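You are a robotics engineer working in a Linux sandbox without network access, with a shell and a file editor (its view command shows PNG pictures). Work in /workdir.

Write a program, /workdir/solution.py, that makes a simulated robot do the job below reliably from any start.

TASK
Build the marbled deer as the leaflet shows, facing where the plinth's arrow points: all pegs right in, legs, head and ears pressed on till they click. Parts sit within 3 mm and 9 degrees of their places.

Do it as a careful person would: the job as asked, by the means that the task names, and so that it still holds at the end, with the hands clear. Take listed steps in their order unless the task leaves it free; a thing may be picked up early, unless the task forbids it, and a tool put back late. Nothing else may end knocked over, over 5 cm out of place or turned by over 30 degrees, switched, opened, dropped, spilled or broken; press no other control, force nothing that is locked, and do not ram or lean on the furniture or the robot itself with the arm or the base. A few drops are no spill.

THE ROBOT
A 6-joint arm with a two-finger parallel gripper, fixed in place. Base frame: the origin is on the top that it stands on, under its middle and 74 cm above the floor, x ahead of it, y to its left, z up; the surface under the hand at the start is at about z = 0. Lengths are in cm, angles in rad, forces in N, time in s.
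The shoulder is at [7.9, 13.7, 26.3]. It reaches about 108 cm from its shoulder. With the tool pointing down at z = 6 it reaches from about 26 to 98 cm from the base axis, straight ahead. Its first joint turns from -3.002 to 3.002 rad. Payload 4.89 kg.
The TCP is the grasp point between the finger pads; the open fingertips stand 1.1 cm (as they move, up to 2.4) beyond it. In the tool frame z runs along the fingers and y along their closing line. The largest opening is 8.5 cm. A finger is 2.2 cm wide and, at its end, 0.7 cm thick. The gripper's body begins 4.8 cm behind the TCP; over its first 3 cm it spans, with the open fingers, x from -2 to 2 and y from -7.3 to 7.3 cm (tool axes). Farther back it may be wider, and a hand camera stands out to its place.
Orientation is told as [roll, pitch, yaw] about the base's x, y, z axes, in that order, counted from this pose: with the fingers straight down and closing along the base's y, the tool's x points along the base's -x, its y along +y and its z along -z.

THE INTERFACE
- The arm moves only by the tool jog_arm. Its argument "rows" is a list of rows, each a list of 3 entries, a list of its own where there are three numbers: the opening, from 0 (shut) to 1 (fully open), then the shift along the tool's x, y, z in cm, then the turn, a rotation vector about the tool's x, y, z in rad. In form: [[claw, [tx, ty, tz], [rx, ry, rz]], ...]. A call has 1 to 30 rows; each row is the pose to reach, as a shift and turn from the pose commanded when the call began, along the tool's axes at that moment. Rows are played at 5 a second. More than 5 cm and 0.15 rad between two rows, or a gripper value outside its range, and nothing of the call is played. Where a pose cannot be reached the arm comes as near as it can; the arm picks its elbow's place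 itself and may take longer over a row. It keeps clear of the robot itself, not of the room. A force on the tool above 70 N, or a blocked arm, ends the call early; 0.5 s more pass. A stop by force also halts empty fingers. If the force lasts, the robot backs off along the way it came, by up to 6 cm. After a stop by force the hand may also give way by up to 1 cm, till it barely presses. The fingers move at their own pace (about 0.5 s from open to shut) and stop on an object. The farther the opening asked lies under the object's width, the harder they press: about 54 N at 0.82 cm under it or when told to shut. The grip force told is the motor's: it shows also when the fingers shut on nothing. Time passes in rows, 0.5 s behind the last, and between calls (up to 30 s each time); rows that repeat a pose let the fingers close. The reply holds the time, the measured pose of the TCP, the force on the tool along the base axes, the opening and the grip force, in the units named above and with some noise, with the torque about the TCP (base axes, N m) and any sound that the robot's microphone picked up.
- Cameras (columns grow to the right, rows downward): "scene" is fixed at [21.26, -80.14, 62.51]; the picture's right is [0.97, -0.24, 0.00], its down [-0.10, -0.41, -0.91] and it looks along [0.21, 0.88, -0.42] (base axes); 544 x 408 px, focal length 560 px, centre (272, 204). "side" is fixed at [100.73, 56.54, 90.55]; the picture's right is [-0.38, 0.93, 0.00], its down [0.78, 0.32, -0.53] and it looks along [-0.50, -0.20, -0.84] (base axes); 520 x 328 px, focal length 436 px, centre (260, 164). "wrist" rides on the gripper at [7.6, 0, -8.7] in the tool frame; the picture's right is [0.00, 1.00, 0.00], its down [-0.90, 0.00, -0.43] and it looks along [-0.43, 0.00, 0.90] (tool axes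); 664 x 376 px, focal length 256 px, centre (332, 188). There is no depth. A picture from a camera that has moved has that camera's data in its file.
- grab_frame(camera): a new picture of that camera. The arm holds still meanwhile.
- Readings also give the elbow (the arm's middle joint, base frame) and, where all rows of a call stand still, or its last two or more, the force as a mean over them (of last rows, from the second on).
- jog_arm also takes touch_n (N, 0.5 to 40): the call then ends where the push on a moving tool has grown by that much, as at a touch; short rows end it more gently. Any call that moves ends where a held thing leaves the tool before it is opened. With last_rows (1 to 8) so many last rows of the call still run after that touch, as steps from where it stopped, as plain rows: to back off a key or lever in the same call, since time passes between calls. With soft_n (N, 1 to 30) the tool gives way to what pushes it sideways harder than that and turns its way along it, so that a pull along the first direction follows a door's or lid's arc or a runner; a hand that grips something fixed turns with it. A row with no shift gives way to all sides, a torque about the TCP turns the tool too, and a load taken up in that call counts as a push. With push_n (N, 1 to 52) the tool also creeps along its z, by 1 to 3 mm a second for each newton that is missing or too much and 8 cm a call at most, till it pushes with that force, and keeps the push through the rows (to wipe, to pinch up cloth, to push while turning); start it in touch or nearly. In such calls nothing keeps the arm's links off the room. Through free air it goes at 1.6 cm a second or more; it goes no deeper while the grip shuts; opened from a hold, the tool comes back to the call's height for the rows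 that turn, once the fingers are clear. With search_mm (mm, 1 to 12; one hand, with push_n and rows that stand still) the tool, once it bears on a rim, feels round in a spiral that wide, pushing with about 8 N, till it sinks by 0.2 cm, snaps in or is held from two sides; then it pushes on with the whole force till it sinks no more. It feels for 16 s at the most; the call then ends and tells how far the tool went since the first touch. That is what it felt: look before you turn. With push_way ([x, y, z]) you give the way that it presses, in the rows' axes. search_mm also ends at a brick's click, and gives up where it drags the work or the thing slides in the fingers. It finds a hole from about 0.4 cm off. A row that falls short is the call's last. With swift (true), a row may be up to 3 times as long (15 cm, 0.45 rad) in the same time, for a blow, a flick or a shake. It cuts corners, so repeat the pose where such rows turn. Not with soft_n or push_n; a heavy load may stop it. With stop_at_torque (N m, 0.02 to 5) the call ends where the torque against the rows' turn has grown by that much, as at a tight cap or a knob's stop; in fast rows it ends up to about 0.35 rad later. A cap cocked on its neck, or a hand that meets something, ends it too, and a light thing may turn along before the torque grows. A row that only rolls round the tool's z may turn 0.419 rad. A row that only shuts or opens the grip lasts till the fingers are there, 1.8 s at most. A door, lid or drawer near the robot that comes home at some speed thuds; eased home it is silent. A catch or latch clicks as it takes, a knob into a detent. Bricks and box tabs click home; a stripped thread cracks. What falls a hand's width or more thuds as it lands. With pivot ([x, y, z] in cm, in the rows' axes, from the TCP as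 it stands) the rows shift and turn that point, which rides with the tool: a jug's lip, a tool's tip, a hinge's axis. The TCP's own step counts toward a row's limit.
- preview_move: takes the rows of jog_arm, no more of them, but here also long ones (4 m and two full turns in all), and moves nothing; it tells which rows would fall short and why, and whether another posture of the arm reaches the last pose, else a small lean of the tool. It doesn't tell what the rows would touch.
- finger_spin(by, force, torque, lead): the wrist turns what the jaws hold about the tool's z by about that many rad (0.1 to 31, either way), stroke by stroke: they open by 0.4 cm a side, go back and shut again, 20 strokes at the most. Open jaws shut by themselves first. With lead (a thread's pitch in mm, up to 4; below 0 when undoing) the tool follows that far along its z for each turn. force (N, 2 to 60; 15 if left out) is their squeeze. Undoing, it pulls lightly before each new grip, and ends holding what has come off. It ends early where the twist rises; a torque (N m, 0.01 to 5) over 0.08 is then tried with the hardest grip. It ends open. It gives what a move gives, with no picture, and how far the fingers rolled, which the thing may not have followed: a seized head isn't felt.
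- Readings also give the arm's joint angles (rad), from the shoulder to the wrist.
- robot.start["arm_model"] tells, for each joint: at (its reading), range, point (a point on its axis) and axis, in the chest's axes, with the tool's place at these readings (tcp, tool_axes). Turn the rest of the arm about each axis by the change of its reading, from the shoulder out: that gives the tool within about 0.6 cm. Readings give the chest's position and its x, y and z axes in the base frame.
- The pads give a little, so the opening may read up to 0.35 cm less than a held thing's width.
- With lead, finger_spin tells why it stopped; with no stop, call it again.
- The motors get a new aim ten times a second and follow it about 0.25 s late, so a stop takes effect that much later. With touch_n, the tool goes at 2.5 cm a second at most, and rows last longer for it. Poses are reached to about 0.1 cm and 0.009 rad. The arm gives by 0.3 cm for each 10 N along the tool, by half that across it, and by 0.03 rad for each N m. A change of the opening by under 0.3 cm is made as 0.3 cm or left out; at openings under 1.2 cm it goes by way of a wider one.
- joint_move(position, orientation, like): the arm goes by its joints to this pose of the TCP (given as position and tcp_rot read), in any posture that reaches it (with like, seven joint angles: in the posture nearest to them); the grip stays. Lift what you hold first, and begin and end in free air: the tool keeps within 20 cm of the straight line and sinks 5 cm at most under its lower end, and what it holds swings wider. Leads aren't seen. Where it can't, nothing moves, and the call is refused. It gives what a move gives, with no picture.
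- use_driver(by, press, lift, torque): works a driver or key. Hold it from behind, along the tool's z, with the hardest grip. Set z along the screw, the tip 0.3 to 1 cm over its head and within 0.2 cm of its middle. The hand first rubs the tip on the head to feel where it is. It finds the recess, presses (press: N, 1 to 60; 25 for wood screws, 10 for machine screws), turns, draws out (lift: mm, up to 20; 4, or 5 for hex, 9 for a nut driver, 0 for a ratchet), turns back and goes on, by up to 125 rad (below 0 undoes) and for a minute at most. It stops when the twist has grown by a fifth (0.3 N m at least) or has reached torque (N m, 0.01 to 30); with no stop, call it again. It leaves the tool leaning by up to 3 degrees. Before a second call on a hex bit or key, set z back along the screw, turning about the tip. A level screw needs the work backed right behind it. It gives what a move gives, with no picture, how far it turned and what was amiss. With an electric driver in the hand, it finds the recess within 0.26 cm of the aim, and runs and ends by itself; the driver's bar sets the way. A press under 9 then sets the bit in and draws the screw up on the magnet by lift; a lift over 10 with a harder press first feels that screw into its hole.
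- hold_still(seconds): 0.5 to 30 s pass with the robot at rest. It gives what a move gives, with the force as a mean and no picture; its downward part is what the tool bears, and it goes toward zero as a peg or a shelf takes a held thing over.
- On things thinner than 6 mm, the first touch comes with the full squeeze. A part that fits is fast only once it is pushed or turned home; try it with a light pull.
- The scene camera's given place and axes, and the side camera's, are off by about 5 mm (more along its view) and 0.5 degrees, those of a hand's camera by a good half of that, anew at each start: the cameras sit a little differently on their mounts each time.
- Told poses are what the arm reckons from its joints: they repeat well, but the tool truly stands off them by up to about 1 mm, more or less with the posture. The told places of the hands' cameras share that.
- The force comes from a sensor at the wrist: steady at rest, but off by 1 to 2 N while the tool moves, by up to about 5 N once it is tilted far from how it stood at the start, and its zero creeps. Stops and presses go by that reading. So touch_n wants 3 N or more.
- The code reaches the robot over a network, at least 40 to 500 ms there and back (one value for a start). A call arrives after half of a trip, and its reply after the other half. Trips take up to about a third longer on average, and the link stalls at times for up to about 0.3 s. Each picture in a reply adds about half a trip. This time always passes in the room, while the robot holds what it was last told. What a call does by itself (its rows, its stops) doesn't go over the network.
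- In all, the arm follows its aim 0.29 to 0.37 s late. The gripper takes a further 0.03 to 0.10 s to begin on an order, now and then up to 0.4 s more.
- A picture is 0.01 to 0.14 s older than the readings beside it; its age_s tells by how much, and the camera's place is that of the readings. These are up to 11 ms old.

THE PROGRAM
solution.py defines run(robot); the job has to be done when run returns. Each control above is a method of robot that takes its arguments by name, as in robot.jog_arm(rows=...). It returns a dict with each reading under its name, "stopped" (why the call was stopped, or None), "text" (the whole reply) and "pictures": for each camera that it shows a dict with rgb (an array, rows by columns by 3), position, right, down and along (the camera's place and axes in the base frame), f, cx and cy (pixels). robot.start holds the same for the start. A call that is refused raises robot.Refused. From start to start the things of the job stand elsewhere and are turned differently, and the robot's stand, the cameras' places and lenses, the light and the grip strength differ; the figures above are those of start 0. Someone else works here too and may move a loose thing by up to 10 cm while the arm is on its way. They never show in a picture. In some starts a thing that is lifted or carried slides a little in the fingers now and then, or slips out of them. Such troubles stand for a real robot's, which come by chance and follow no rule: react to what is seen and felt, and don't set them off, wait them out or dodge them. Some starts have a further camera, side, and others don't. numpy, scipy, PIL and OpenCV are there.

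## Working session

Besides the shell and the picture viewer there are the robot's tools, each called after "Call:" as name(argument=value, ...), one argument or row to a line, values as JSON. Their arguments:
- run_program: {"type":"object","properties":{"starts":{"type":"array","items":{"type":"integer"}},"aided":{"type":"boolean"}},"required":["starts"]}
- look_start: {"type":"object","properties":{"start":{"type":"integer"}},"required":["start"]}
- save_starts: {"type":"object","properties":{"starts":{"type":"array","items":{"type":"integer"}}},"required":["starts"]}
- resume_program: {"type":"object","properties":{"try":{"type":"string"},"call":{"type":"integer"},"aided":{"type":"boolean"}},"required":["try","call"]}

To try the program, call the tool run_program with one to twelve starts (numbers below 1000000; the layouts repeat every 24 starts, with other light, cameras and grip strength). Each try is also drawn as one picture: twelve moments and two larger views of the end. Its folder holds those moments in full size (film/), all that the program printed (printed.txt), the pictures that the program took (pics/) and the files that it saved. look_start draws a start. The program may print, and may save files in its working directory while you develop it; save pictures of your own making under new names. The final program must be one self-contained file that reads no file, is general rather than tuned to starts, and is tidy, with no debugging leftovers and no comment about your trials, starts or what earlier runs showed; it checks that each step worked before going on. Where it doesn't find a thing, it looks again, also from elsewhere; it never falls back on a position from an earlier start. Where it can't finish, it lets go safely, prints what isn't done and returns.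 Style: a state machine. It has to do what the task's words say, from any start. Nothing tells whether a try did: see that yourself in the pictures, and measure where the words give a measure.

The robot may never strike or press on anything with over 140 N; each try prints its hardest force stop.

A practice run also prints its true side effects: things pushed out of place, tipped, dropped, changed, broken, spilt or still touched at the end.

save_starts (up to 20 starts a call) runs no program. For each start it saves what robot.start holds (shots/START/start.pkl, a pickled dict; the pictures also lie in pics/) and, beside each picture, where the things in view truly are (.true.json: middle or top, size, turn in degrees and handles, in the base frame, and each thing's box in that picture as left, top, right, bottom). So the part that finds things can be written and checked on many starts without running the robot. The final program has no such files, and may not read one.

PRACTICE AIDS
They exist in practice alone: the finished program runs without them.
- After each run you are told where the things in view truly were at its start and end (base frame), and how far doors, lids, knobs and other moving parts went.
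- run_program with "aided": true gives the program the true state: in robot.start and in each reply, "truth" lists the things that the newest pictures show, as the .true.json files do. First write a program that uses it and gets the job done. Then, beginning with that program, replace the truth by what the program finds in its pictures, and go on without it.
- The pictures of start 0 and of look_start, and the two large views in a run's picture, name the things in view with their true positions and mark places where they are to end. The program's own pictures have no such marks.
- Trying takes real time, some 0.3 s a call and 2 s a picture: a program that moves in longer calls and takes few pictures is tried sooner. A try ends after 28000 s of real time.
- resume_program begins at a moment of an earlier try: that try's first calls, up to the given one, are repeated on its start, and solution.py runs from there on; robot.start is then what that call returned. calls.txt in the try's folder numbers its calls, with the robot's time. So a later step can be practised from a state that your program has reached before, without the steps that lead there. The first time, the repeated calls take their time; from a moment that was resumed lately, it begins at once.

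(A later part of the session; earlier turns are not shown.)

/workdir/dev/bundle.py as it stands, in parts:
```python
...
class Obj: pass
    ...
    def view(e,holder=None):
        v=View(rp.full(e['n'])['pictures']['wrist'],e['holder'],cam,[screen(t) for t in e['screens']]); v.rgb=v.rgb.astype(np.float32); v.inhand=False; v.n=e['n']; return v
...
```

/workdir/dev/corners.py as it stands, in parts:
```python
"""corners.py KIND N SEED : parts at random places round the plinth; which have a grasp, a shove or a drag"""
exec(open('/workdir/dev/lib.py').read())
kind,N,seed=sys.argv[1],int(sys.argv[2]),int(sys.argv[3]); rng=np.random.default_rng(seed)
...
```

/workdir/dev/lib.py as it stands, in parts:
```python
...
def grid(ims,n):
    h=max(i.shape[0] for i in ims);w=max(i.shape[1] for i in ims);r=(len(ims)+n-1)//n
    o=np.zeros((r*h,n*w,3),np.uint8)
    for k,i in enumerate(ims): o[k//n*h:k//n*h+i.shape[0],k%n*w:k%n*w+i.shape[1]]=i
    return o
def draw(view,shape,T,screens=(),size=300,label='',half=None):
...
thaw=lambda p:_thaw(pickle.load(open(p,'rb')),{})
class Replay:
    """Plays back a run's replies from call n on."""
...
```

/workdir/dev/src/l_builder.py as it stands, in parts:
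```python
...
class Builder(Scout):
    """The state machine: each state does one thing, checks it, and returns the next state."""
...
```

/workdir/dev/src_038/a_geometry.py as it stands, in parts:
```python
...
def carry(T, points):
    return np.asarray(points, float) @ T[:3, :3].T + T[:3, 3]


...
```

Call:
run_program(
  starts=[192,193,201,205,208,212,213,215,202,197],
)

```text
start 192: the program ran to its end; ended at 1816 s after 869 calls; force stops 0; side effects: none; picture: runs/038_start192/film.png
truly, at the start (base frame, cm): deer plinth middle [49.2, 27.9, 1.6], turned 41.0 degrees; deer body middle [34.5, 24.5, 4.6], turned 49.0 degrees; bell collar middle [15.6, 25.5, 0.6], turned -113.0 degrees; deer antler middle [65.0, 50.0, 4.3], turned 29.0 degrees; deer arm middle [61.7, 62.4, 2.7], turned 164.0 degrees; deer antler middle [69.0, 52.2, 4.3], turned -151.0 degrees; deer arm middle [64.5, 70.8, 2.7], turned 123.0 degrees; deer muzzle middle [60.5, 22.3, 1.3], turned -64.0 degrees; deer tail middle [34.0, 39.6, 1.0], turned 163.0 degrees; deer leg middle [41.9, 16.8, 1.6], turned -49.0 degrees; deer leg middle [33.0, 3.1, 1.6], turned -33.0 degrees; deer head middle [26.3, 16.5, 3.4], turned -89.0 degrees; deer ear middle [58.6, 42.4, 1.0], turned 153.0 degrees; deer ear middle [52.3, 72.7, 0.5], turned 86.0 degrees; leaflet middle [28.0, 55.5, 13.3], turned 47.0 degrees
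truly, at the end (base frame, cm): deer plinth middle [49.2, 27.9, 1.6], turned 41.0 degrees; deer body middle [49.3, 27.8, 10.6], turned 41.0 degrees; bell collar middle [49.6, 27.4, 13.2], turned 41.0 degrees; deer antler middle [50.7, 29.1, 22.6], turned 40.0 degrees; deer arm middle [52.5, 30.8, 8.9], turned 42.0 degrees; deer antler middle [47.7, 26.5, 22.6], turned -140.0 degrees; deer arm middle [45.8, 24.8, 8.9], turned -139.0 degrees; deer muzzle middle [51.4, 25.3, 16.1], turned 41.0 degrees; deer tail middle [47.1, 30.3, 8.1], turned 41.0 degrees; deer leg middle [51.2, 28.9, 4.5], turned 42.0 degrees; deer leg middle [48.0, 26.1, 4.5], turned 39.0 degrees; deer head middle [49.2, 27.8, 16.9], turned 41.0 degrees; deer ear middle [46.0, 25.0, 21.1], turned 41.0 degrees; deer ear middle [52.4, 30.6, 21.2], turned 39.0 degrees; leaflet middle [28.0, 55.5, 13.3], turned 47.0 degrees
tail: the tail is no longer where it was
The deer is built.

start 193: the program ran to its end; ended at 2858 s after 1396 calls; force stops 0; side effects: none; picture: runs/038_start193/film.png
truly, at the start (base frame, cm): deer plinth middle [22.4, 62.4, 1.6], turned 90.0 degrees; deer body middle [19.4, 49.3, 4.6], turned 74.0 degrees; bell collar middle [28.0, 28.4, 0.6], turned -9.0 degrees; deer antler middle [15.9, 82.3, 4.3], turned 91.0 degrees; deer arm middle [41.5, 74.5, 2.7], turned -78.0 degrees; deer antler middle [15.8, 86.8, 4.3], turned -89.0 degrees; deer arm middle [33.0, 85.3, 2.7], turned -46.0 degrees; deer muzzle middle [40.7, 65.5, 1.3], turned -9.0 degrees; deer tail middle [8.7, 51.1, 1.0], turned -121.0 degrees; deer leg middle [34.6, 54.7, 1.6], turned -30.0 degrees; deer leg middle [34.2, 44.4, 1.6], turned -94.0 degrees; deer head middle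 [16.7, 29.3, 3.4], turned -168.0 degrees; deer ear middle [11.8, 67.3, 0.5], turned -86.0 degrees; deer ear middle [-4.8, 95.1, 0.5], turned 20.0 degrees
truly, at the end (base frame, cm): deer plinth middle [30.3, 65.2, 1.6], turned 94.0 degrees; deer body middle [30.3, 65.2, 10.6], turned 93.0 degrees; bell collar middle [30.8, 65.2, 13.2], turned 93.0 degrees; deer antler middle [30.2, 67.1, 22.6], turned 93.0 degrees; deer arm middle [30.1, 69.6, 8.9], turned 91.0 degrees; deer antler middle [30.4, 63.1, 22.6], turned -87.0 degrees; deer arm middle [30.6, 60.7, 8.9], turned -87.0 degrees; deer muzzle middle [33.6, 65.3, 16.1], turned 92.0 degrees; deer tail middle [27.0, 65.0, 8.1], turned 93.0 degrees; deer leg middle [30.6, 67.3, 4.5], turned 92.0 degrees; deer leg middle [30.9, 63.1, 4.5], turned 89.0 degrees; deer head middle [30.3, 65.2, 16.9], turned 93.0 degrees; deer ear middle [30.5, 60.9, 21.1], turned 93.0 degrees; deer ear middle [30.1, 69.4, 21.2], turned 92.0 degrees; leaflet middle [-8.6, 60.5, 13.3], turned 82.0 degrees
survey: the plinth and its arrow can't be made out
right ear: the part slipped out of the fingers
right ear: the right ear can't be made out where it was
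right ear: the fingers did not close on the right ear as they should
right ear: the fingers did not close on the right ear as they should
right ear: the part slipped out of the fingers
The deer is built.

start 201: the program ran to its end; ended at 2657 s after 1167 calls; force stops 1, the hardest at 70 N; side effects: none; picture: runs/038_start201/film.png
truly, at the start (base frame, cm): deer plinth middle [23.7, 50.3, 1.6], turned -61.0 degrees; deer body middle [16.7, 33.7, 4.6], turned 153.0 degrees; bell collar middle [32.1, 29.4, 0.6], turned 93.0 degrees; deer antler middle [13.1, 70.2, 4.3], turned 90.0 degrees; deer arm middle [7.5, 82.4, 2.7], turned -63.0 degrees; deer antler middle [13.1, 74.8, 4.3], turned -90.0 degrees; deer arm middle [19.9, 93.5, 2.7], turned -77.0 degrees; deer muzzle middle [27.5, 68.2, 1.3], turned -170.0 degrees; deer tail middle [34.6, 75.1, 1.0], turned 112.0 degrees; deer leg middle [27.0, 35.9, 2.9], turned 95.0 degrees; deer leg middle [39.8, 47.3, 1.6], turned -65.0 degrees; deer head middle [17.6, 19.9, 3.4], turned 60.0 degrees; deer ear middle [9.9, 61.3, 0.7], turned -113.0 degrees; deer ear middle [10.4, 90.6, 0.5], turned -163.0 degrees; leaflet middle [-5.2, 53.6, 13.3], turned 90.0 degrees; parts block middle [16.4, 72.5, 1.2], turned 90.0 degrees
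truly, at the end (base frame, cm): deer plinth middle [23.7, 50.3, 1.6], turned -61.0 degrees; deer body middle [23.6, 50.2, 10.6], turned -61.0 degrees; bell collar middle [23.3, 50.0, 13.2], turned -61.0 degrees; deer antler middle [24.7, 48.6, 22.6], turned -61.0 degrees; deer arm middle [25.8, 46.3, 8.9], turned -62.0 degrees; deer antler middle [22.8, 52.0, 22.6], turned 119.0 degrees; deer arm middle [21.5, 54.1, 8.9], turned 120.0 degrees; deer muzzle middle [20.8, 48.7, 16.2], turned -64.0 degrees; deer tail middle [26.6, 51.8, 8.1], turned -61.0 degrees; deer leg middle [24.3, 48.2, 4.5], turned -61.0 degrees; deer leg middle [22.3, 51.9, 4.5], turned -62.0 degrees; deer head middle [23.7, 50.3, 16.9], turned -61.0 degrees; deer ear middle [21.6, 54.0, 21.1], turned -60.0 degrees; deer ear middle [25.8, 46.6, 21.2], turned -62.0 degrees; parts block middle [16.3, 72.5, 1.2], turned 90.0 degrees; leaflet middle [-5.2, 53.6, 13.3], turned 90.0 degrees
left ear: the part slipped out of the fingers
right ear: the fingers did not close on the right ear as they should
right ear: the part slipped out of the fingers
The deer is built.

start 205: the program ran to its end; ended at 1928 s after 946 calls; force stops 0; side effects: none; picture: runs/038_start205/film.png
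truly, at the start (base frame, cm): deer plinth middle [45.6, 41.6, 1.6], turned -136.0 degrees; deer body middle [34.4, 29.6, 4.6], turned -136.0 degrees; bell collar middle [11.5, 28.7, 0.6], turned 141.0 degrees; deer antler middle [62.2, 52.9, 4.3], turned 34.0 degrees; deer arm middle [56.3, 29.5, 2.7], turned -28.0 degrees; deer antler middle [65.9, 55.4, 4.3], turned -146.0 degrees; deer arm middle [63.3, 77.0, 2.7], turned -59.0 degrees; deer muzzle middle [58.2, 22.6, 1.3], turned 57.0 degrees; deer tail middle [50.7, 54.1, 1.0], turned -18.0 degrees; deer leg middle [43.2, 27.0, 1.6], turned 42.0 degrees; deer leg middle [38.0, 16.4, 1.6], turned -4.0 degrees; deer head middle [22.9, 19.2, 3.4], turned 14.0 degrees; deer ear middle [41.4, 52.5, 0.5], turned 88.0 degrees; deer ear middle [53.6, 61.9, 0.5], turned -58.0 degrees; leaflet middle [23.0, 55.2, 13.3], turned 49.0 degrees
truly, at the end (base frame, cm): deer plinth middle [45.6, 41.6, 1.6], turned -136.0 degrees; deer body middle [45.5, 41.7, 10.6], turned -136.0 degrees; bell collar middle [45.2, 41.9, 13.2], turned -135.0 degrees; deer antler middle [44.2, 40.3, 22.6], turned -136.0 degrees; deer arm middle [42.5, 38.4, 8.9], turned -136.0 degrees; deer antler middle [47.0, 43.1, 22.6], turned 44.0 degrees; deer arm middle [48.7, 44.8, 8.9], turned 44.0 degrees; deer muzzle middle [43.3, 44.0, 16.1], turned -136.0 degrees; deer tail middle [47.9, 39.3, 8.1], turned -135.0 degrees; deer leg middle [43.7, 40.5, 4.5], turned -136.0 degrees; deer leg middle [46.8, 43.4, 4.5], turned -137.0 degrees; deer head middle [45.6, 41.6, 16.9], turned -136.0 degrees; deer ear middle [48.6, 44.6, 21.1], turned -134.0 degrees; deer ear middle [42.5, 38.7, 21.2], turned -137.0 degrees; parts block middle [65.8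, 51.5, 1.2], turned 34.0 degrees
right ear: the fingers did not close on the right ear as they should
head: the part slipped out of the fingers
The deer is built.

start 208: the simulator could not run this start; take another

start 212: the program ran to its end; ended at 2568 s after 1134 calls; force stops 0; side effects: none; picture: runs/038_start212/film.png
truly, at the start (base frame, cm): deer plinth middle [18.7, 60.7, 1.6], turned -178.0 degrees; deer body middle [23.8, 28.8, 4.6], turned 85.0 degrees; bell collar middle [33.0, 55.6, 0.6], turned 82.0 degrees; deer antler middle [20.8, 83.9, 4.3], turned 75.0 degrees; deer arm middle [8.4, 75.6, 2.7], turned -30.0 degrees; deer antler middle [22.0, 88.3, 4.3], turned -105.0 degrees; deer arm middle [33.3, 68.3, 2.7], turned 146.0 degrees; deer muzzle middle [12.1, 90.2, 1.3], turned -101.0 degrees; deer tail middle [2.8, 91.6, 1.0], turned 66.0 degrees; deer leg middle [41.2, 59.0, 1.6], turned -4.0 degrees; deer leg middle [43.8, 44.8, 1.6], turned 149.0 degrees; deer head middle [14.0, 39.6, 3.4], turned 56.0 degrees; deer ear middle [18.8, 76.3, 3.0], turned 75.0 degrees; deer ear middle [20.2, 97.2, 0.5], turned 110.0 degrees
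truly, at the end (base frame, cm): deer plinth middle [18.7, 60.7, 1.6], turned -178.0 degrees; deer body middle [18.7, 60.8, 10.6], turned -178.0 degrees; bell collar middle [18.7, 61.2, 13.2], turned -179.0 degrees; deer antler middle [16.8, 60.7, 22.7], turned -179.0 degrees; deer arm middle [23.1, 61.0, 8.9], turned 5.0 degrees; deer antler middle [20.8, 60.8, 22.6], turned 1.0 degrees; deer arm middle [14.2, 60.7, 8.9], turned -180.0 degrees; deer muzzle middle [18.6, 64.1, 16.1], turned -180.0 degrees; deer tail middle [18.8, 57.5, 8.1], turned -178.0 degrees; deer leg middle [16.6, 61.2, 4.5], turned -180.0 degrees; deer leg middle [20.8, 61.3, 4.5], turned -179.0 degrees; deer head middle [18.7, 60.7, 17.0], turned -179.0 degrees; deer ear middle [23.0, 60.8, 21.1], turned 178.0 degrees; deer ear middle [14.5, 60.7, 21.2], turned -180.0 degrees
tail: the tail can't be made out in the fingers
left ear: the fingers did not close on the left ear as they should
left ear: the fingers did not close on the left ear as they should
right ear: the right ear is not in its place
The deer is built.

start 213: the simulator could not run this start; take another

start 215: the program ran to its end; ended at 2222 s after 968 calls; force stops 0; side effects: none; picture: runs/038_start215/film.png
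truly, at the start (base frame, cm): deer plinth middle [14.8, 59.3, 1.6], turned 94.0 degrees; deer body middle [7.0, 44.4, 4.6], turned 158.0 degrees; bell collar middle [39.9, 41.8, 0.6], turned -11.0 degrees; deer antler middle [13.5, 84.5, 4.3], turned 76.0 degrees; deer arm middle [18.1, 47.1, 2.7], turned -72.0 degrees; deer antler middle [14.6, 88.9, 4.3], turned -104.0 degrees; deer arm middle [30.6, 89.1, 1.0], turned 84.0 degrees; deer muzzle middle [34.5, 75.3, 1.3], turned -119.0 degrees; deer tail middle [-8.4, 94.2, 1.0], turned 151.0 degrees; deer leg middle [29.6, 63.3, 1.6], turned -91.0 degrees; deer leg middle [25.6, 41.9, 1.6], turned -35.0 degrees; deer head middle [16.5, 25.5, 3.4], turned -81.0 degrees; deer ear middle [3.4, 56.9, 0.5], turned -160.0 degrees; deer ear middle [5.2, 89.8, 0.5], turned -40.0 degrees; leaflet middle [-12.9, 50.2, 13.3], turned 88.0 degrees
truly, at the end (base frame, cm): deer plinth middle [14.8, 59.3, 1.6], turned 94.0 degrees; deer body middle [14.9, 59.4, 10.6], turned 94.0 degrees; bell collar middle [15.3, 59.4, 13.2], turned 94.0 degrees; deer antler middle [14.6, 61.4, 22.6], turned 95.0 degrees; deer arm middle [14.4, 63.8, 8.9], turned 94.0 degrees; deer antler middle [15.0, 57.4, 22.6], turned -85.0 degrees; deer arm middle [15.2, 54.9, 8.9], turned -85.0 degrees; deer muzzle middle [18.1, 59.6, 16.1], turned 95.0 degrees; deer tail middle [11.6, 59.2, 8.1], turned 94.0 degrees; deer leg middle [15.2, 61.5, 4.5], turned 94.0 degrees; deer leg middle [15.5, 57.3, 4.5], turned 94.0 degrees; deer head middle [14.8, 59.4, 16.9], turned 95.0 degrees; deer ear middle [15.2, 55.1, 21.1], turned 95.0 degrees; deer ear middle [14.5, 63.6, 21.1], turned 94.0 degrees; leaflet middle [-12.9, 50.2, 13.3], turned 88.0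 degrees
right ear: the fingers did not close on the right ear as they should
right ear: the fingers did not close on the right ear as they should
right ear: the part slipped out of the fingers
The deer is built.

start 202: the program ran to its end; ended at 2283 s after 1086 calls; force stops 0; side effects: none; picture: runs/038_start202/film.png
truly, at the start (base frame, cm): deer plinth middle [17.8, 56.1, 1.6], turned -169.0 degrees; deer body middle [12.9, 39.1, 4.6], turned 80.0 degrees; bell collar middle [18.8, 23.9, 0.6], turned -126.0 degrees; deer antler middle [10.6, 78.3, 4.3], turned 78.0 degrees; deer arm middle [38.8, 51.3, 2.7], turned 81.0 degrees; deer antler middle [11.5, 82.7, 4.3], turned -102.0 degrees; deer arm middle [37.1, 63.6, 2.7], turned 6.0 degrees; deer muzzle middle [30.0, 56.1, 1.3], turned -117.0 degrees; deer tail middle [34.6, 70.6, 1.0], turned -118.0 degrees; deer leg middle [23.4, 43.3, 1.6], turned 60.0 degrees; deer leg middle [28.4, 35.0, 2.9], turned 70.0 degrees; deer head middle [8.6, 26.8, 3.4], turned 121.0 degrees; deer ear middle [1.5, 80.1, 0.5], turned -16.0 degrees; deer ear middle [16.0, 89.4, 0.9], turned 135.0 degrees; leaflet middle [-11.9, 53.7, 13.3], turned 87.0 degrees; parts block middle [14.2, 79.8, 1.2], turned 78.0 degrees
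truly, at the end (base frame, cm): deer plinth middle [17.8, 56.1, 1.6], turned -169.0 degrees; deer body middle [17.7, 56.2, 10.6], turned -169.0 degrees; bell collar middle [17.6, 56.6, 13.2], turned -169.0 degrees; deer antler middle [15.8, 55.6, 22.7], turned -169.0 degrees; deer arm middle [22.1, 56.8, 8.9], turned 11.0 degrees; deer antler middle [19.8, 56.4, 22.6], turned 11.0 degrees; deer arm middle [13.3, 55.3, 8.9], turned -171.0 degrees; deer muzzle middle [17.2, 59.3, 16.2], turned -170.0 degrees; deer tail middle [18.4, 52.9, 8.1], turned -168.0 degrees; deer leg middle [15.7, 56.1, 4.5], turned -172.0 degrees; deer leg middle [19.8, 56.9, 4.5], turned -169.0 degrees; deer head middle [17.8, 56.0, 16.9], turned -169.0 degrees; deer ear middle [22.0, 56.8, 21.1], turned -169.0 degrees; deer ear middle [13.6, 55.2, 21.2], turned -169.0 degrees
collar: the part slipped out of the fingers
left ear: the part slipped out of the fingers
right ear: the right ear is no longer in the fingers
The deer is built.

start 197: the program ran to its end; ended at 2087 s after 869 calls; force stops 0; side effects: none; picture: runs/038_start197/film.png
truly, at the start (base frame, cm): deer plinth middle [38.2, -49.1, 1.6], turned -40.0 degrees; deer body middle [26.9, -33.8, 4.6], turned -176.0 degrees; bell collar middle [0.8, -38.9, 0.6], turned -131.0 degrees; deer antler middle [59.9, -60.2, 4.3], turned -48.0 degrees; deer arm middle [48.9, -37.4, 2.7], turned -56.0 degrees; deer antler middle [63.0, -63.6, 4.3], turned 132.0 degrees; deer arm middle [31.1, -64.6, 2.7], turned -95.0 degrees; deer muzzle middle [35.9, -26.6, 1.3], turned -178.0 degrees; deer tail middle [55.1, -77.2, 1.0], turned 156.0 degrees; deer leg middle [20.1, -51.9, 1.6], turned 92.0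 degrees; deer leg middle [11.6, -41.3, 1.6], turned 118.0 degrees; deer head middle [19.3, -21.2, 3.4], turned 115.0 degrees; deer ear middle [54.9, -43.3, 0.5], turned -39.0 degrees; leaflet middle [60.8, -25.9, 13.3], turned -53.0 degrees; parts block middle [59.0, -64.1, 1.2], turned -48.0 degrees
truly, at the end (base frame, cm): deer plinth middle [38.2, -49.1, 1.6], turned -40.0 degrees; deer body middle [38.2, -49.2, 10.6], turned -40.0 degrees; bell collar middle [37.9, -49.5, 13.2], turned -40.0 degrees; deer antler middle [39.7, -50.4, 22.6], turned -40.0 degrees; deer arm middle [41.7, -52.0, 8.9], turned -39.0 degrees; deer antler middle [36.7, -47.8, 22.6], turned 140.0 degrees; deer arm middle [34.7, -46.3, 8.9], turned 142.0 degrees; deer muzzle middle [36.1, -51.7, 16.1], turned -40.0 degrees; deer tail middle [40.3, -46.7, 8.1], turned -41.0 degrees; deer leg middle [39.5, -50.8, 4.5], turned -40.0 degrees; deer leg middle [36.3, -48.1, 4.5], turned -41.0 degrees; deer head middle [38.2, -49.1, 16.9], turned -40.0 degrees; deer ear middle [35.0, -46.4, 21.1], turned -40.0 degrees; deer ear middle [41.4, -51.9, 21.1], turned -42.0 degrees; leaflet middle [60.8, -25.9, 13.3], turned -53.0 degrees
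tail: the tail can't be made out in the fingers
The deer is built.
```

```bash
cd /workdir; ls runs | tail -11; diff -rq dev/src dev/src_038; grep -H "TROUBLE\|force on the tool passed\|END" runs/038_*/log.txt | cut -c6-200 | sed 's/.log.txt//'
```

```text
035_start170
036_start165
037_start165
038_start192
038_start193
038_start197
038_start201
038_start202
038_start205
038_start212
038_start215
038_start192:[349] TROUBLE examine the tail is no longer where it was
038_start192:[869] END 1963 {'tail': 1} []
038_start193:[97] TROUBLE survey the plinth and its arrow can't be made out
038_start193:[921] TROUBLE aim the part slipped out of the fingers
038_start193:[980] TROUBLE examine the right ear can't be made out where it was
038_start193:[1057] TROUBLE pick the fingers did not close on the right ear as they should
038_start193:[1107] TROUBLE pick the fingers did not close on the right ear as they should
038_start193:[1159] TROUBLE pick the part slipped out of the fingers
038_start193:[1396] END 3063 {'survey': 1, 'right ear': 5} []
038_start197:[400] TROUBLE aim the tail can't be made out in the fingers
038_start197:[869] END 2170 {'tail': 1} []
038_start201:[524] TROUBLE aim the part slipped out of the fingers
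038_start201:[683]    ! stopped in row 7: the force on the tool passed its limit at 70 N (the readings a ['stops so far: 1, the hardest at 70 N']
038_start201:[684] TROUBLE pick the fingers did not close on the right ear as they should
038_start201:[741] TROUBLE aim the part slipped out of the fingers
038_start201:[1167] END 3035 {'left ear': 1, 'right ear': 2} []
038_start202:[391] TROUBLE aim the part slipped out of the fingers
038_start202:[594] TROUBLE insert the part slipped out of the fingers
038_start202:[728] TROUBLE aim the right ear is no longer in the fingers
038_start202:[1086] END 2543 {'collar': 1, 'left ear': 1, 'right ear': 1} []
038_start205:[99] TROUBLE pick the fingers did not close on the right ear as they should
038_start205:[590] TROUBLE aim the part slipped out of the fingers
038_start205:[946] END 2109 {'right ear': 1, 'head': 1} []
038_start212:[366] TROUBLE aim the tail can't be made out in the fingers
038_start212:[584] TROUBLE pick the fingers did not close on the left ear as they should
038_start212:[662] TROUBLE pick the fingers did not close on the left ear as they should
038_start212:[791] TROUBLE check the right ear is not in its place
038_start212:[1134] END 2754 {'tail': 1, 'left ear': 2, 'right ear': 1} []
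038_start215:[574] TROUBLE pick the fingers did not close on the right ear as they should
038_start215:[626] TROUBLE pick the fingers did not close on the right ear as they should
038_start215:[718] TROUBLE aim the part slipped out of the fingers
038_start215:[968] END 2259 {'right ear': 3} []
```

```bash
cd /workdir; n=$(grep "force on the tool passed" runs/038_start201/log.txt | head -1 | sed 's/^\[\([0-9]*\)\].*/\1/'); echo $n; awk -F'[][]' -v a=$((n-25)) -v b=$((n+12)) '$2>=a && $2<=b' runs/038_start201/log.txt | cut -c1-220; awk -F'[][]' -v a=$((n-10)) -v b=$((n+5)) '$2>=a && $2<=b' runs/038_start201/calls.log | cut -c1-260
```

```text
683
[659] in hand 0.91 0.912 0.002 [-0.01  0.04 -0.    0.01  0.   -0.01] [-0.01  0.04 -0.    0.01  0.   -0.01]
[662] in hand 0.96 0.95 -0.016 [-0.01  0.04 -0.    0.01 -0.   -0.  ] [-0.01  0.04 -0.01  0.01 -0.   -0.01]
[673] inspect right ear 0.909 [-0.12  0.98 -0.18  0.71] [('right ear', 0.49, 0.2)]
[676] grasp 6.7 width 2.114 line [0.7 0.  0.7] along [-0. -1.  0.] lean 0.222
[677] before grip 0.955 100.0 [-0.01  -0.003 -0.009]
[681] touched down -0.085
[683]    ! stopped in row 7: the force on the tool passed its limit at 70 N (the readings a ['stops so far: 1, the hardest at 70 N']
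[684]    !  ['stops so far: 1, the hardest at 70 N']
[684] gripped -0.844
[684] TROUBLE pick the fingers did not close on the right ear as they should
[685]    ! stopped in row 1: the held thing left the tool; the commanded pose is now the me ['stops so far: 1, the hardest at 70 N']
[686]    !  ['stops so far: 1, the hardest at 70 N']
[687]    !  ['stops so far: 1, the hardest at 70 N']
[689]    !  ['stops so far: 1, the hardest at 70 N']
[691]    !  ['stops so far: 1, the hardest at 70 N']
[694]    !  ['stops so far: 1, the hardest at 70 N']
[675] t=1633.5 jog_arm 17  p=[40.36, 34.68, 6.38] F=[-1.3, 0.8, -1.1] M=[-0.09, -0.16, 0.01] w=3.31 g=0.1  
[676] t=1635.3 jog_arm 4  p=[40.61, 34.38, 6.61] F=[-1.3, 0.5, -1.0] M=[-0.07, -0.15, -0.01] w=3.31 g=0.0  
[678] t=1636.9 jog_arm 1  p=[40.61, 34.39, 6.61] F=[-1.5, 0.5, -1.1] M=[-0.05, -0.16, -0.01] w=3.31 g=0.0  
[679] t=1638.1 jog_arm 1  p=[40.47, 34.41, 6.62] F=[-1.5, 0.3, -1.2] M=[-0.01, -0.17, -0.01] w=3.31 g=0.0  
[680] t=1642.1 jog_arm 15 {'touch_n': 6} p=[39.98, 35.06, 3.05] F=[-1.2, -0.5, -0.7] M=[0.08, -0.14, -0.01] w=3.31 g=0.1  
[681] t=1644.4 jog_arm 7 {'touch_n': 3} p=[39.96, 35.05, 2.77] F=[-1.4, 0.1, 2.1] M=[-0.03, -0.1, 0.02] w=3.31 g=0.0  
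[682] t=1645.6 jog_arm 1  p=[39.96, 35.05, 2.77] F=[-1.3, 0.2, 1.9] M=[-0.06, -0.09, 0.02] w=3.31 g=0.1  
[683] t=1647.7 jog_arm 7  p=[40.09, 35.03, 3.27] F=[-1.28, -0.48, 0.99] M=[-0.08, -0.04, 0.02] w=1.2 g=8.6 stopped in row 7: the force on the tool passed its limit at  ['stops so far: 1, the hardest at 70 N']
[684] t=1649.8 jog_arm 2  p=[39.97, 35.1, 3.2] F=[-2.19, -0.52, 2.77] M=[0.08, -0.16, 0.03] w=1.27 g=17.0  ['stops so far: 1, the hardest at 70 N']
[685] t=1651.1 jog_arm 6  p=[39.89, 35.1, 3.24] F=[-1.02, 0.7, -0.58] M=[-0.09, -0.14, -0.01] w=1.4 g=0.1 stopped in row 1: the held thing left the tool; the commande ['stops so far: 1, the hardest at 70 N']
[686] t=1652.6 jog_arm 2  p=[39.89, 35.1, 3.24] F=[-1.05, 0.7, -0.59] M=[-0.09, -0.15, 0.0] w=2.88 g=0.0  ['stops so far: 1, the hardest at 70 N']
[687] t=1655.0 jog_arm 7  p=[40.5, 34.41, 7.16] F=[-1.0, 1.0, -2.0] M=[-0.1, -0.09, 0.01] w=2.88 g=0.1  ['stops so far: 1, the hardest at 70 N']
```

```bash
cd /workdir; awk -F'[][]' '$2>=375 && $2<=400' runs/038_start197/log.txt | cut -c1-200; echo; awk -F'[][]' '$2>=340 && $2<=366' runs/038_start212/log.txt | cut -c1-200; echo; awk -F'[][]' '$2>=735 && $2<=830' runs/038_start212/log.txt | cut -c1-200; ls runs/038_start197/s03[89]* runs/038_start197/s0400* runs/038_start212/s03[456]* runs/038_start212/s07[3-9]*
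```

```text
[379] inspect tail 0.813 [ 0.   -0.    1.   -0.06] [('tail', 0.76, -1.0)]
[379]    next to block 0.976 410.0 [ 0.04  0.05 -0.04  0.    0.   -0.  ]
[381] grasp 4.1 width 2.232 line [-1. -0. -0.] along [ 0.   0.2 -1. ] lean 0.174
[382] before grip 1.0 91.0 [ 0.005 -0.011 -0.002]
[387] gripped -0.102
[389] in hand 0.822 0.88 0.04 [-0.02  0.   -0.01 -0.01  0.01 -0.01] [-0.08  0.    0.04 -0.   -0.01 -0.01]
[396] in hand 0.871 0.916 0.042 [-0.02 -0.   -0.01  0.    0.01 -0.  ] [-0.06  0.    0.04 -0.    0.   -0.  ]
[396] deer 0.946 796.0 [ 0.019  0.005 -0.035  0.     0.002 -0.005]
[400] in hand 0.0 0.0 0.0 [0. 0. 0. 0. 0. 0.] [0. 0. 0. 0. 0. 0.]
[400] TROUBLE aim the tail can't be made out in the fingers

[345] inspect tail 0.891 [-0.   -0.    1.    0.05] [('tail', 0.82, -1.0)]
[345]    next to muzzle 0.919 253.0 [ 0.02  0.02  0.    0.    0.   -0.01]
[347] grasp 4.4 width 2.232 line [-1. -0. -0.] along [ 0.   0.2 -1. ] lean 0.174
[348] before grip 0.978 92.0 [-0.007 -0.032 -0.001]
[353] gripped -0.122
[355] in hand 0.884 0.891 -0.001 [ 0.    0.01  0.   -0.   -0.    0.01] [-0.01  0.01  0.05 -0.01 -0.01  0.01]
[363] in hand 0.799 0.83 0.022 [ 0.01  0.02  0.01  0.   -0.    0.01] [-0.    0.02  0.08  0.    0.01  0.01]
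[363] deer 0.95 802.0 [ 0.013 -0.     0.048 -0.     0.003 -0.004]
[366] in hand 0.0 0.0 0.0 [0. 0. 0. 0. 0. 0.] [0. 0. 0. 0. 0. 0.]
[366] TROUBLE aim the tail can't be made out in the fingers

[740] CHECK left ear 0.961 129.0 [ 0.044 -0.004 -0.017 -0.001  0.005 -0.011] deer 0.847
[740] ===== right ear  1826
[746] inspect right ear 0.844 [ 0.07 -0.05  1.    1.98] [('right ear', 0.44, 0.0)]
[746]    next to block 0.969 516.0 [ 0.01 -0.02 -0.02 -0.    0.   -0.  ]
[746]    next to antler 0.933 321.0 [-0.01  0.01  0.06 -0.01 -0.    0.02]
[749] grasp 0.6 width 1.222 line [0. 1. 0.] along [-0.2  0.  -1. ] lean 0.114
[750] before grip 0.913 54.0 [ 0.042  0.057 -0.001]
[755] gripped -0.072
[757] in hand 0.434 0.772 0.291 [ 0.    0.01  0.    0.   -0.    0.02] [-0.03  0.02  0.42  0.05  0.25  0.07]
[757] SLID
[764] in hand 0.81 0.828 0.012 [-0.01  0.01 -0.01 -0.   -0.    0.01] [-0.02  0.01 -0.01  0.   -0.02  0.04]
[764] deer 0.893 987.0 [ 0.045 -0.036  0.02  -0.001  0.001 -0.   ]
[767] in hand 0.724 0.814 0.063 [-0.    0.01 -0.    0.   -0.    0.  ] [-0.01  0.01 -0.01  0.   -0.03  0.01]
[767] deer 0.897 1421.0 [ 0.042 -0.029  0.03  -0.001  0.001 -0.   ]
[771] touch 4 0.412 [-0.053 -0.01   0.32 ]
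[774] touch 7 0.372 [-0.196 -0.428  0.496]
[777] touch 10 0.232 [-0.61  -0.246  0.374]
[778] push 20 -1.921
[785] CHECK right ear 0.021 113.0 [ 0.033 -0.054 -0.02  -0.002 -0.001 -0.006] deer 0.856
[788] CHECK right ear 0.014 184.0 [ 0.052 -0.061 -0.009 -0.004  0.    -0.003] deer 0.839
[791] CHECK right ear 0.011 266.0 [ 0.031  0.012 -0.037  0.006  0.013  0.013] deer 0.853
[791] TROUBLE check the right ear is not in its place
[813] round deer 0.848 0.064 0.007
[813] CHECK right ear 0.163 275.0 [ 0.002 -0.074 -0.048  0.009  0.025 -0.008] deer 0.853
[813] NOT ON right ear
[813] CHECK tail 0.953 84.0 [-0.029 -0.039 -0.188 -0.053 -0.     0.036] deer 0.855
[813] CHECK right arm 0.963 206.0 [-0.05   0.224 -0.087  0.014  0.073  0.035] deer 0.858
[813] CHECK left arm 0.959 207.0 [ 0.007 -0.109 -0.17   0.005  0.074  0.002] deer 0.88
[826] spot blue [13. 76.  2.] [('right ear', 0.82, 0.0), ('right ear', 0.82, 0.0)]
runs/038_start197/s0382_pregrasp.jpg
runs/038_start197/s0389_inhand.jpg
runs/038_start197/s0396_inhand.jpg
runs/038_start197/s0396_seat.jpg
runs/038_start197/s0400_inhand.jpg
runs/038_start212/s0345_inspect.jpg
runs/038_start212/s0348_pregrasp.jpg
runs/038_start212/s0355_inhand.jpg
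runs/038_start212/s0363_inhand.jpg
runs/038_start212/s0363_seat.jpg
runs/038_start212/s0366_inhand.jpg
runs/038_start212/s0740_check.jpg
runs/038_start212/s0746_inspect.jpg
runs/038_start212/s0750_pregrasp.jpg
runs/038_start212/s0757_inhand.jpg
runs/038_start212/s0764_inhand.jpg
runs/038_start212/s0764_seat.jpg
runs/038_start212/s0767_inhand.jpg
runs/038_start212/s0767_seat.jpg
runs/038_start212/s0785_check.jpg
runs/038_start212/s0788_check.jpg
runs/038_start212/s0791_check.jpg
```

```bash
cd /workdir; python3 - <<'E'
import cv2,numpy as np
ims=[cv2.imread('/workdir/runs/038_start197/'+n) for n in ['s0396_inhand.jpg','s0400_inhand.jpg']]+[cv2.imread('/workdir/runs/038_start212/'+n) for n in ['s0757_inhand.jpg','s0767_inhand.jpg','s0767_seat.jpg']]
cv2.imwrite('/tmp/a.png',np.hstack(ims))
E
awk -F'[][]' '$2>=755 && $2<=781' runs/038_start212/calls.log | cut -c1-220; cat dev/src/d_fit.py | head -60
```

```text
[755] t=1757.7 jog_arm 2  p=[18.57, 76.36, 5.27] F=[-1.2, 0.11, 0.9] M=[0.0, -0.16, 0.04] w=1.15 g=40.4  
[756] t=1759.7 jog_arm 6  p=[18.63, 76.38, 8.32] F=[-1.0, -0.2, 0.0] M=[0.01, -0.14, 0.02] w=1.15 g=39.9  
[759] t=1766.7 jog_arm 23  p=[22.91, 63.91, 26.27] F=[-0.7, 0.6, 0.2] M=[-0.1, -0.1, 0.01] w=1.15 g=39.9  
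[760] t=1769.0 jog_arm 7  p=[23.29, 60.97, 26.9] F=[-0.6, -0.2, 0.7] M=[0.01, -0.1, 0.01] w=1.15 g=40.0  
[761] t=1770.9 jog_arm 4  p=[17.84, 60.38, 27.84] F=[-0.5, 0.0, 0.0] M=[-0.01, -0.07, 0.0] w=1.15 g=39.9  
[763] t=1773.5 jog_arm 7  p=[23.83, 55.49, 30.13] F=[-0.6, 0.4, 0.3] M=[-0.06, -0.09, 0.01] w=1.15 g=39.8  
[765] t=1776.7 jog_arm 5  p=[23.2, 60.99, 26.93] F=[-0.6, -0.7, 0.3] M=[0.08, -0.09, -0.02] w=1.15 g=39.5  
[766] t=1778.0 jog_arm 2  p=[23.2, 60.96, 25.49] F=[-1.2, -0.2, 0.5] M=[0.02, -0.17, 0.01] w=1.15 g=39.7  
[768] t=1780.6 jog_arm 1  p=[23.2, 60.95, 25.29] F=[-0.9, -0.1, 0.7] M=[0.01, -0.15, 0.02] w=1.15 g=40.1  
[769] t=1782.1 jog_arm 3  p=[23.19, 60.94, 25.3] F=[-0.76, -0.18, 0.72] M=[0.05, -0.11, 0.01] w=1.15 g=39.3  
[770] t=1786.2 jog_arm 22 {'touch_n': 4} p=[23.2, 60.96, 24.26] F=[-0.4, -0.3, 1.3] M=[0.03, -0.1, 0.01] w=1.15 g=39.8 stopped in row 17: the force on the tool changed by as much  
[771] t=1787.7 jog_arm 3  p=[23.2, 60.97, 24.26] F=[-0.71, -0.17, 1.04] M=[0.02, -0.12, 0.01] w=1.15 g=39.7  
[772] t=1788.8 jog_arm 1  p=[23.2, 60.97, 24.26] F=[-0.78, -0.19, 0.94] M=[0.03, -0.11, 0.0] w=1.15 g=39.7  
[773] t=1791.0 jog_arm 9 {'touch_n': 7} p=[23.24, 60.95, 24.23] F=[-0.3, 0.3, 1.6] M=[0.0, -0.13, 0.01] w=1.15 g=39.7 stopped in row 7: the force on the tool changed by as much a 
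[774] t=1792.5 jog_arm 3  p=[23.21, 60.93, 24.22] F=[-0.58, 0.25, 1.22] M=[-0.04, -0.1, 0.01] w=1.15 g=39.6  
[775] t=1793.5 jog_arm 1  p=[23.21, 60.93, 24.22] F=[-1.0, 0.0, 1.0] M=[-0.01, -0.12, 0.01] w=1.15 g=39.2  
[776] t=1796.2 jog_arm 8 {'touch_n': 10} p=[23.25, 61.0, 24.06] F=[-0.1, 0.0, 1.3] M=[0.0, -0.08, 0.02] w=1.15 g=39.7 stopped in row 8: the force on the tool changed by as much a 
[777] t=1797.6 jog_arm 3  p=[23.18, 60.91, 24.08] F=[-0.16, 0.08, 1.1] M=[0.01, -0.09, 0.0] w=1.15 g=39.4  
[778] t=1801.1 jog_arm 13 {'push_n': 20, 'push_way': [0.08, -0.05, 1.0]} p=[23.43, 61.1, 21.93] F=[4.13, 0.35, 9.8] M=[-0.06, -0.02, 0.02] w=1.15 g=39.5  
[779] t=1804.4 jog_arm 6  p=[23.43, 61.11, 21.94] F=[-0.28, -0.15, 0.82] M=[-0.02, -0.08, 0.0] w=2.04 g=0.0  
[780] t=1805.7 jog_arm 2  p=[23.43, 61.11, 21.94] F=[-0.52, -0.19, 0.67] M=[0.04, -0.07, 0.01] w=2.04 g=0.0  
[781] t=1807.9 jog_arm 7  p=[23.42, 61.25, 25.29] F=[-0.8, 0.0, -0.1] M=[0.0, -0.13, 0.01] w=2.04 g=0.2  
Fit = namedtuple("Fit", "pose score spread seen")
WIDE, NEAR, FINE = (8, 6, 4, 3, 2, 1.5, 1, 1), (4, 3, 2, 1.5, 1, 1), (2, 1.5, 1, 1)
EDGE_NOISE, VIEW_NOISE = 1.0, 0.015
MOUNT_ERROR = np.array([0.2, 0.2, 0.3, 0.004, 0.004, 0.004])


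def weights(offsets, sure, window):
    return sure / (1 + (offsets / (0.3 + 0.4 * window)) ** 2) ** 2 / EDGE_NOISE ** 2


def drop_unknowns(H, g, spreads):
    """Takes the last unknowns, which have these spreads about zero, out of normal equations."""
    n = len(g) - len(spreads)
    gain = H[:n, n:] @ np.linalg.inv(H[n:, n:] + np.diag(1 / np.square(spreads)))
    return H[:n, :n] - gain @ H[n:, :n], g[:n] - gain @ g[n:]


def fit(shape, start, views, spread, windows=NEAR, screens=(), axes=np.eye(3), prior=None, pivot=None, spacing=2.0, slack=0.0):
    """The pose at which the shape's edges lie best on those of the pictures.

    spread tells how far it may be from prior: three shifts of the pivot and three turns, along axes.
    The score is the share of the edges that the pictures bear out; slack is how far the shape itself may be off.
    """
    prior = start if prior is None else prior
    pivot = shape.middle if pivot is None else pivot
    T, hold = start, 1 / np.square(spread)
    for window in windows:
        centre = carry(T, pivot)
        H, g, hits, seen = np.zeros((7, 7)), np.zeros(7), 0.0, 0.0
        for view in views:
            edges = outline(shape, T, view, screens, spacing * (1.5 if window > 2 else 1))
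            if len(edges.points) < 4:
                continue
            world, pose = carry(T, edges.points), view.pose
            local = carry(inverse(pose), world)
            loose = np.maximum(slack * view.f / local[:, 2], 1)
            offsets, sure = find_edges(view, edges, max(window, loose.mean()))
            slope = pixel_gradient(view, local, edges.normals) @ pose[:3, :3].T
            swell = np.where(edges.crease, 0.0, 1.0)
            J = np.c_[slope @ axes, np.cross(world - centre, slope) @ axes, swell, slope]
            w = weights(offsets / loose, sure, window) / loose ** 2
            dH, dg = drop_unknowns(J.T @ (J * w[:, None]), J.T @ (w * offsets), [VIEW_NOISE if len(views) > 1 else 1e-4] * 3)
            H, g = H + dH, g + dg
            hits += (ramp(sure, 0.1, 0.4) * ramp(np.abs(offsets) / loose, 1.5, 0.7))[~edges.crease].sum()
            seen += swell.sum()
        H, g = drop_unknowns(H, g, [0.15])
        back = np.r_[(carry(prior, pivot) - centre) @ axes, Rotation.from_matrix(prior[:3, :3] @ T[:3, :3].T).as_rotvec() @ axes]
        H = H + np.diag(hold)
        change = np.linalg.solve(H, g + hold * back)
        R = turn(axes @ change[3:])
        T = frame(centre + axes @ change[:3] - R @ centre, R) @ T
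    return Fit(T, hits / max(seen, 1), np.sqrt(np.diag(np.linalg.inv(H))), seen)


def calibrate(camera, targets, windows):
    """Finds the camera's true place on the hand. targets: [shape, pose, views, spread of the pose]."""
    for window in windows:
        H = np.diag(1 / np.square(MOUNT_ERROR))
        g, back = H @ twist(camera.mount, camera.told), []
        for shape, T, views, spread in targets:
```

View /tmp/a.png

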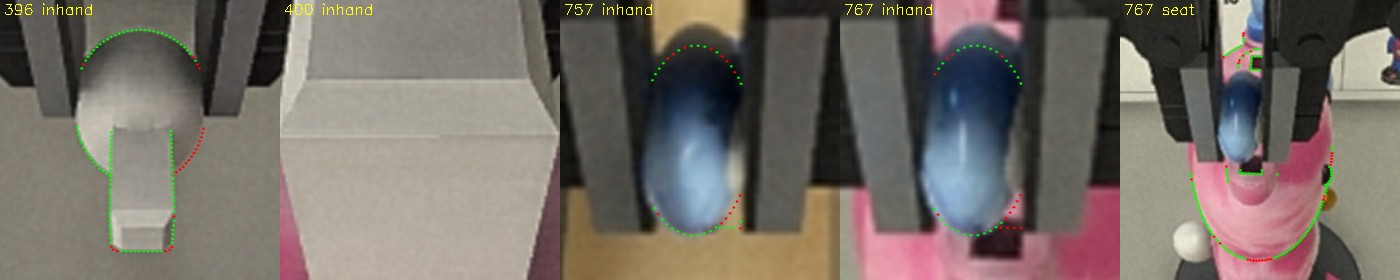

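```bash
cd /workdir; ls runs/038_start212/k*; cat > /tmp/t15.py <<'E'
exec(open('/workdir/dev/lib.py').read())
f=sorted(glob.glob('/workdir/runs/038_start212/k*right_ear.pkl'))[0]
b=thaw(f); b.hand.robot=Replay('038_start212',int(os.path.basename(f)[1:5])); b.step=None
ims=[]
orig=Builder.find_in_hand
def fih(self,view):
    g=self.gripped.copy(); orig(self,view)
    v=view.bare
    ims.append(draw(v,self.held.shape,g,size=330,label='before',half=45)); ims.append(draw(v,self.held.shape,self.held.pose,size=330,label='after',half=45))
    print('peg tip',carry(g,(0,0,-1.14)),carry(self.held.pose,(0,0,-1.14)))
Builder.find_in_hand=fih
s=b.choose
try:
    while len(ims)<4: s=s()
except Exception as e: print(repr(e))
cv2.imwrite('/tmp/a.png',grid(ims[:4],4))
E
OMP_NUM_THREADS=1 python3 /tmp/t15.py | cut -c1-200
```

```text
runs/038_start212/k0086_left_leg.pkl
runs/038_start212/k0125_left_leg.pkl
runs/038_start212/k0167_right_leg.pkl
runs/038_start212/k0210_body.pkl
runs/038_start212/k0262_left_arm.pkl
runs/038_start212/k0300_right_arm.pkl
runs/038_start212/k0338_tail.pkl
runs/038_start212/k0410_tail.pkl
runs/038_start212/k0461_collar.pkl
runs/038_start212/k0503_head.pkl
runs/038_start212/k0565_left_ear.pkl
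runs/038_start212/k0619_left_ear.pkl
runs/038_start212/k0699_left_ear.pkl
runs/038_start212/k0740_right_ear.pkl
runs/038_start212/k0826_right_ear.pkl
runs/038_start212/k0896_left_antler.pkl
runs/038_start212/k0934_right_antler.pkl
runs/038_start212/k0980_muzzle.pkl
===== right ear  0
inspect right ear 0.844 [ 0.07 -0.05  1.    1.98] [('right ear', 0.44, 0.0)]
   next to block 0.969 516.0 [ 0.01 -0.02 -0.02 -0.    0.   -0.  ]
   next to antler 0.933 321.0 [-0.01  0.01  0.06 -0.01 -0.    0.02]
grasp 0.6 width 1.222 line [0. 1. 0.] along [-0.2  0.  -1. ] lean 0.114
before grip 0.913 54.0 [ 0.042  0.057 -0.001]
gripped -0.072
in hand 0.434 0.772 0.291 [ 0.    0.01  0.    0.   -0.    0.02] [-0.03  0.02  0.42  0.05  0.25  0.07]
SLID
peg tip [-1.733  0.013  4.276] [-1.05  -0.209  5.023]
in hand 0.81 0.828 0.012 [-0.01  0.01 -0.01 -0.   -0.    0.01] [-0.02  0.01 -0.01  0.   -0.02  0.04]
peg tip [-1.05  -0.209  5.023] [-1.058 -0.206  5.017]
deer 0.893 987.0 [ 0.045 -0.036  0.02  -0.001  0.001 -0.   ]
in hand 0.724 0.814 0.063 [-0.    0.01 -0.    0.   -0.    0.  ] [-0.01  0.01 -0.01  0.   -0.03  0.01]
peg tip [-1.05  -0.209  5.023] [-1.051 -0.219  5.021]
deer 0.897 1421.0 [ 0.042 -0.029  0.03  -0.001  0.001 -0.   ]
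```

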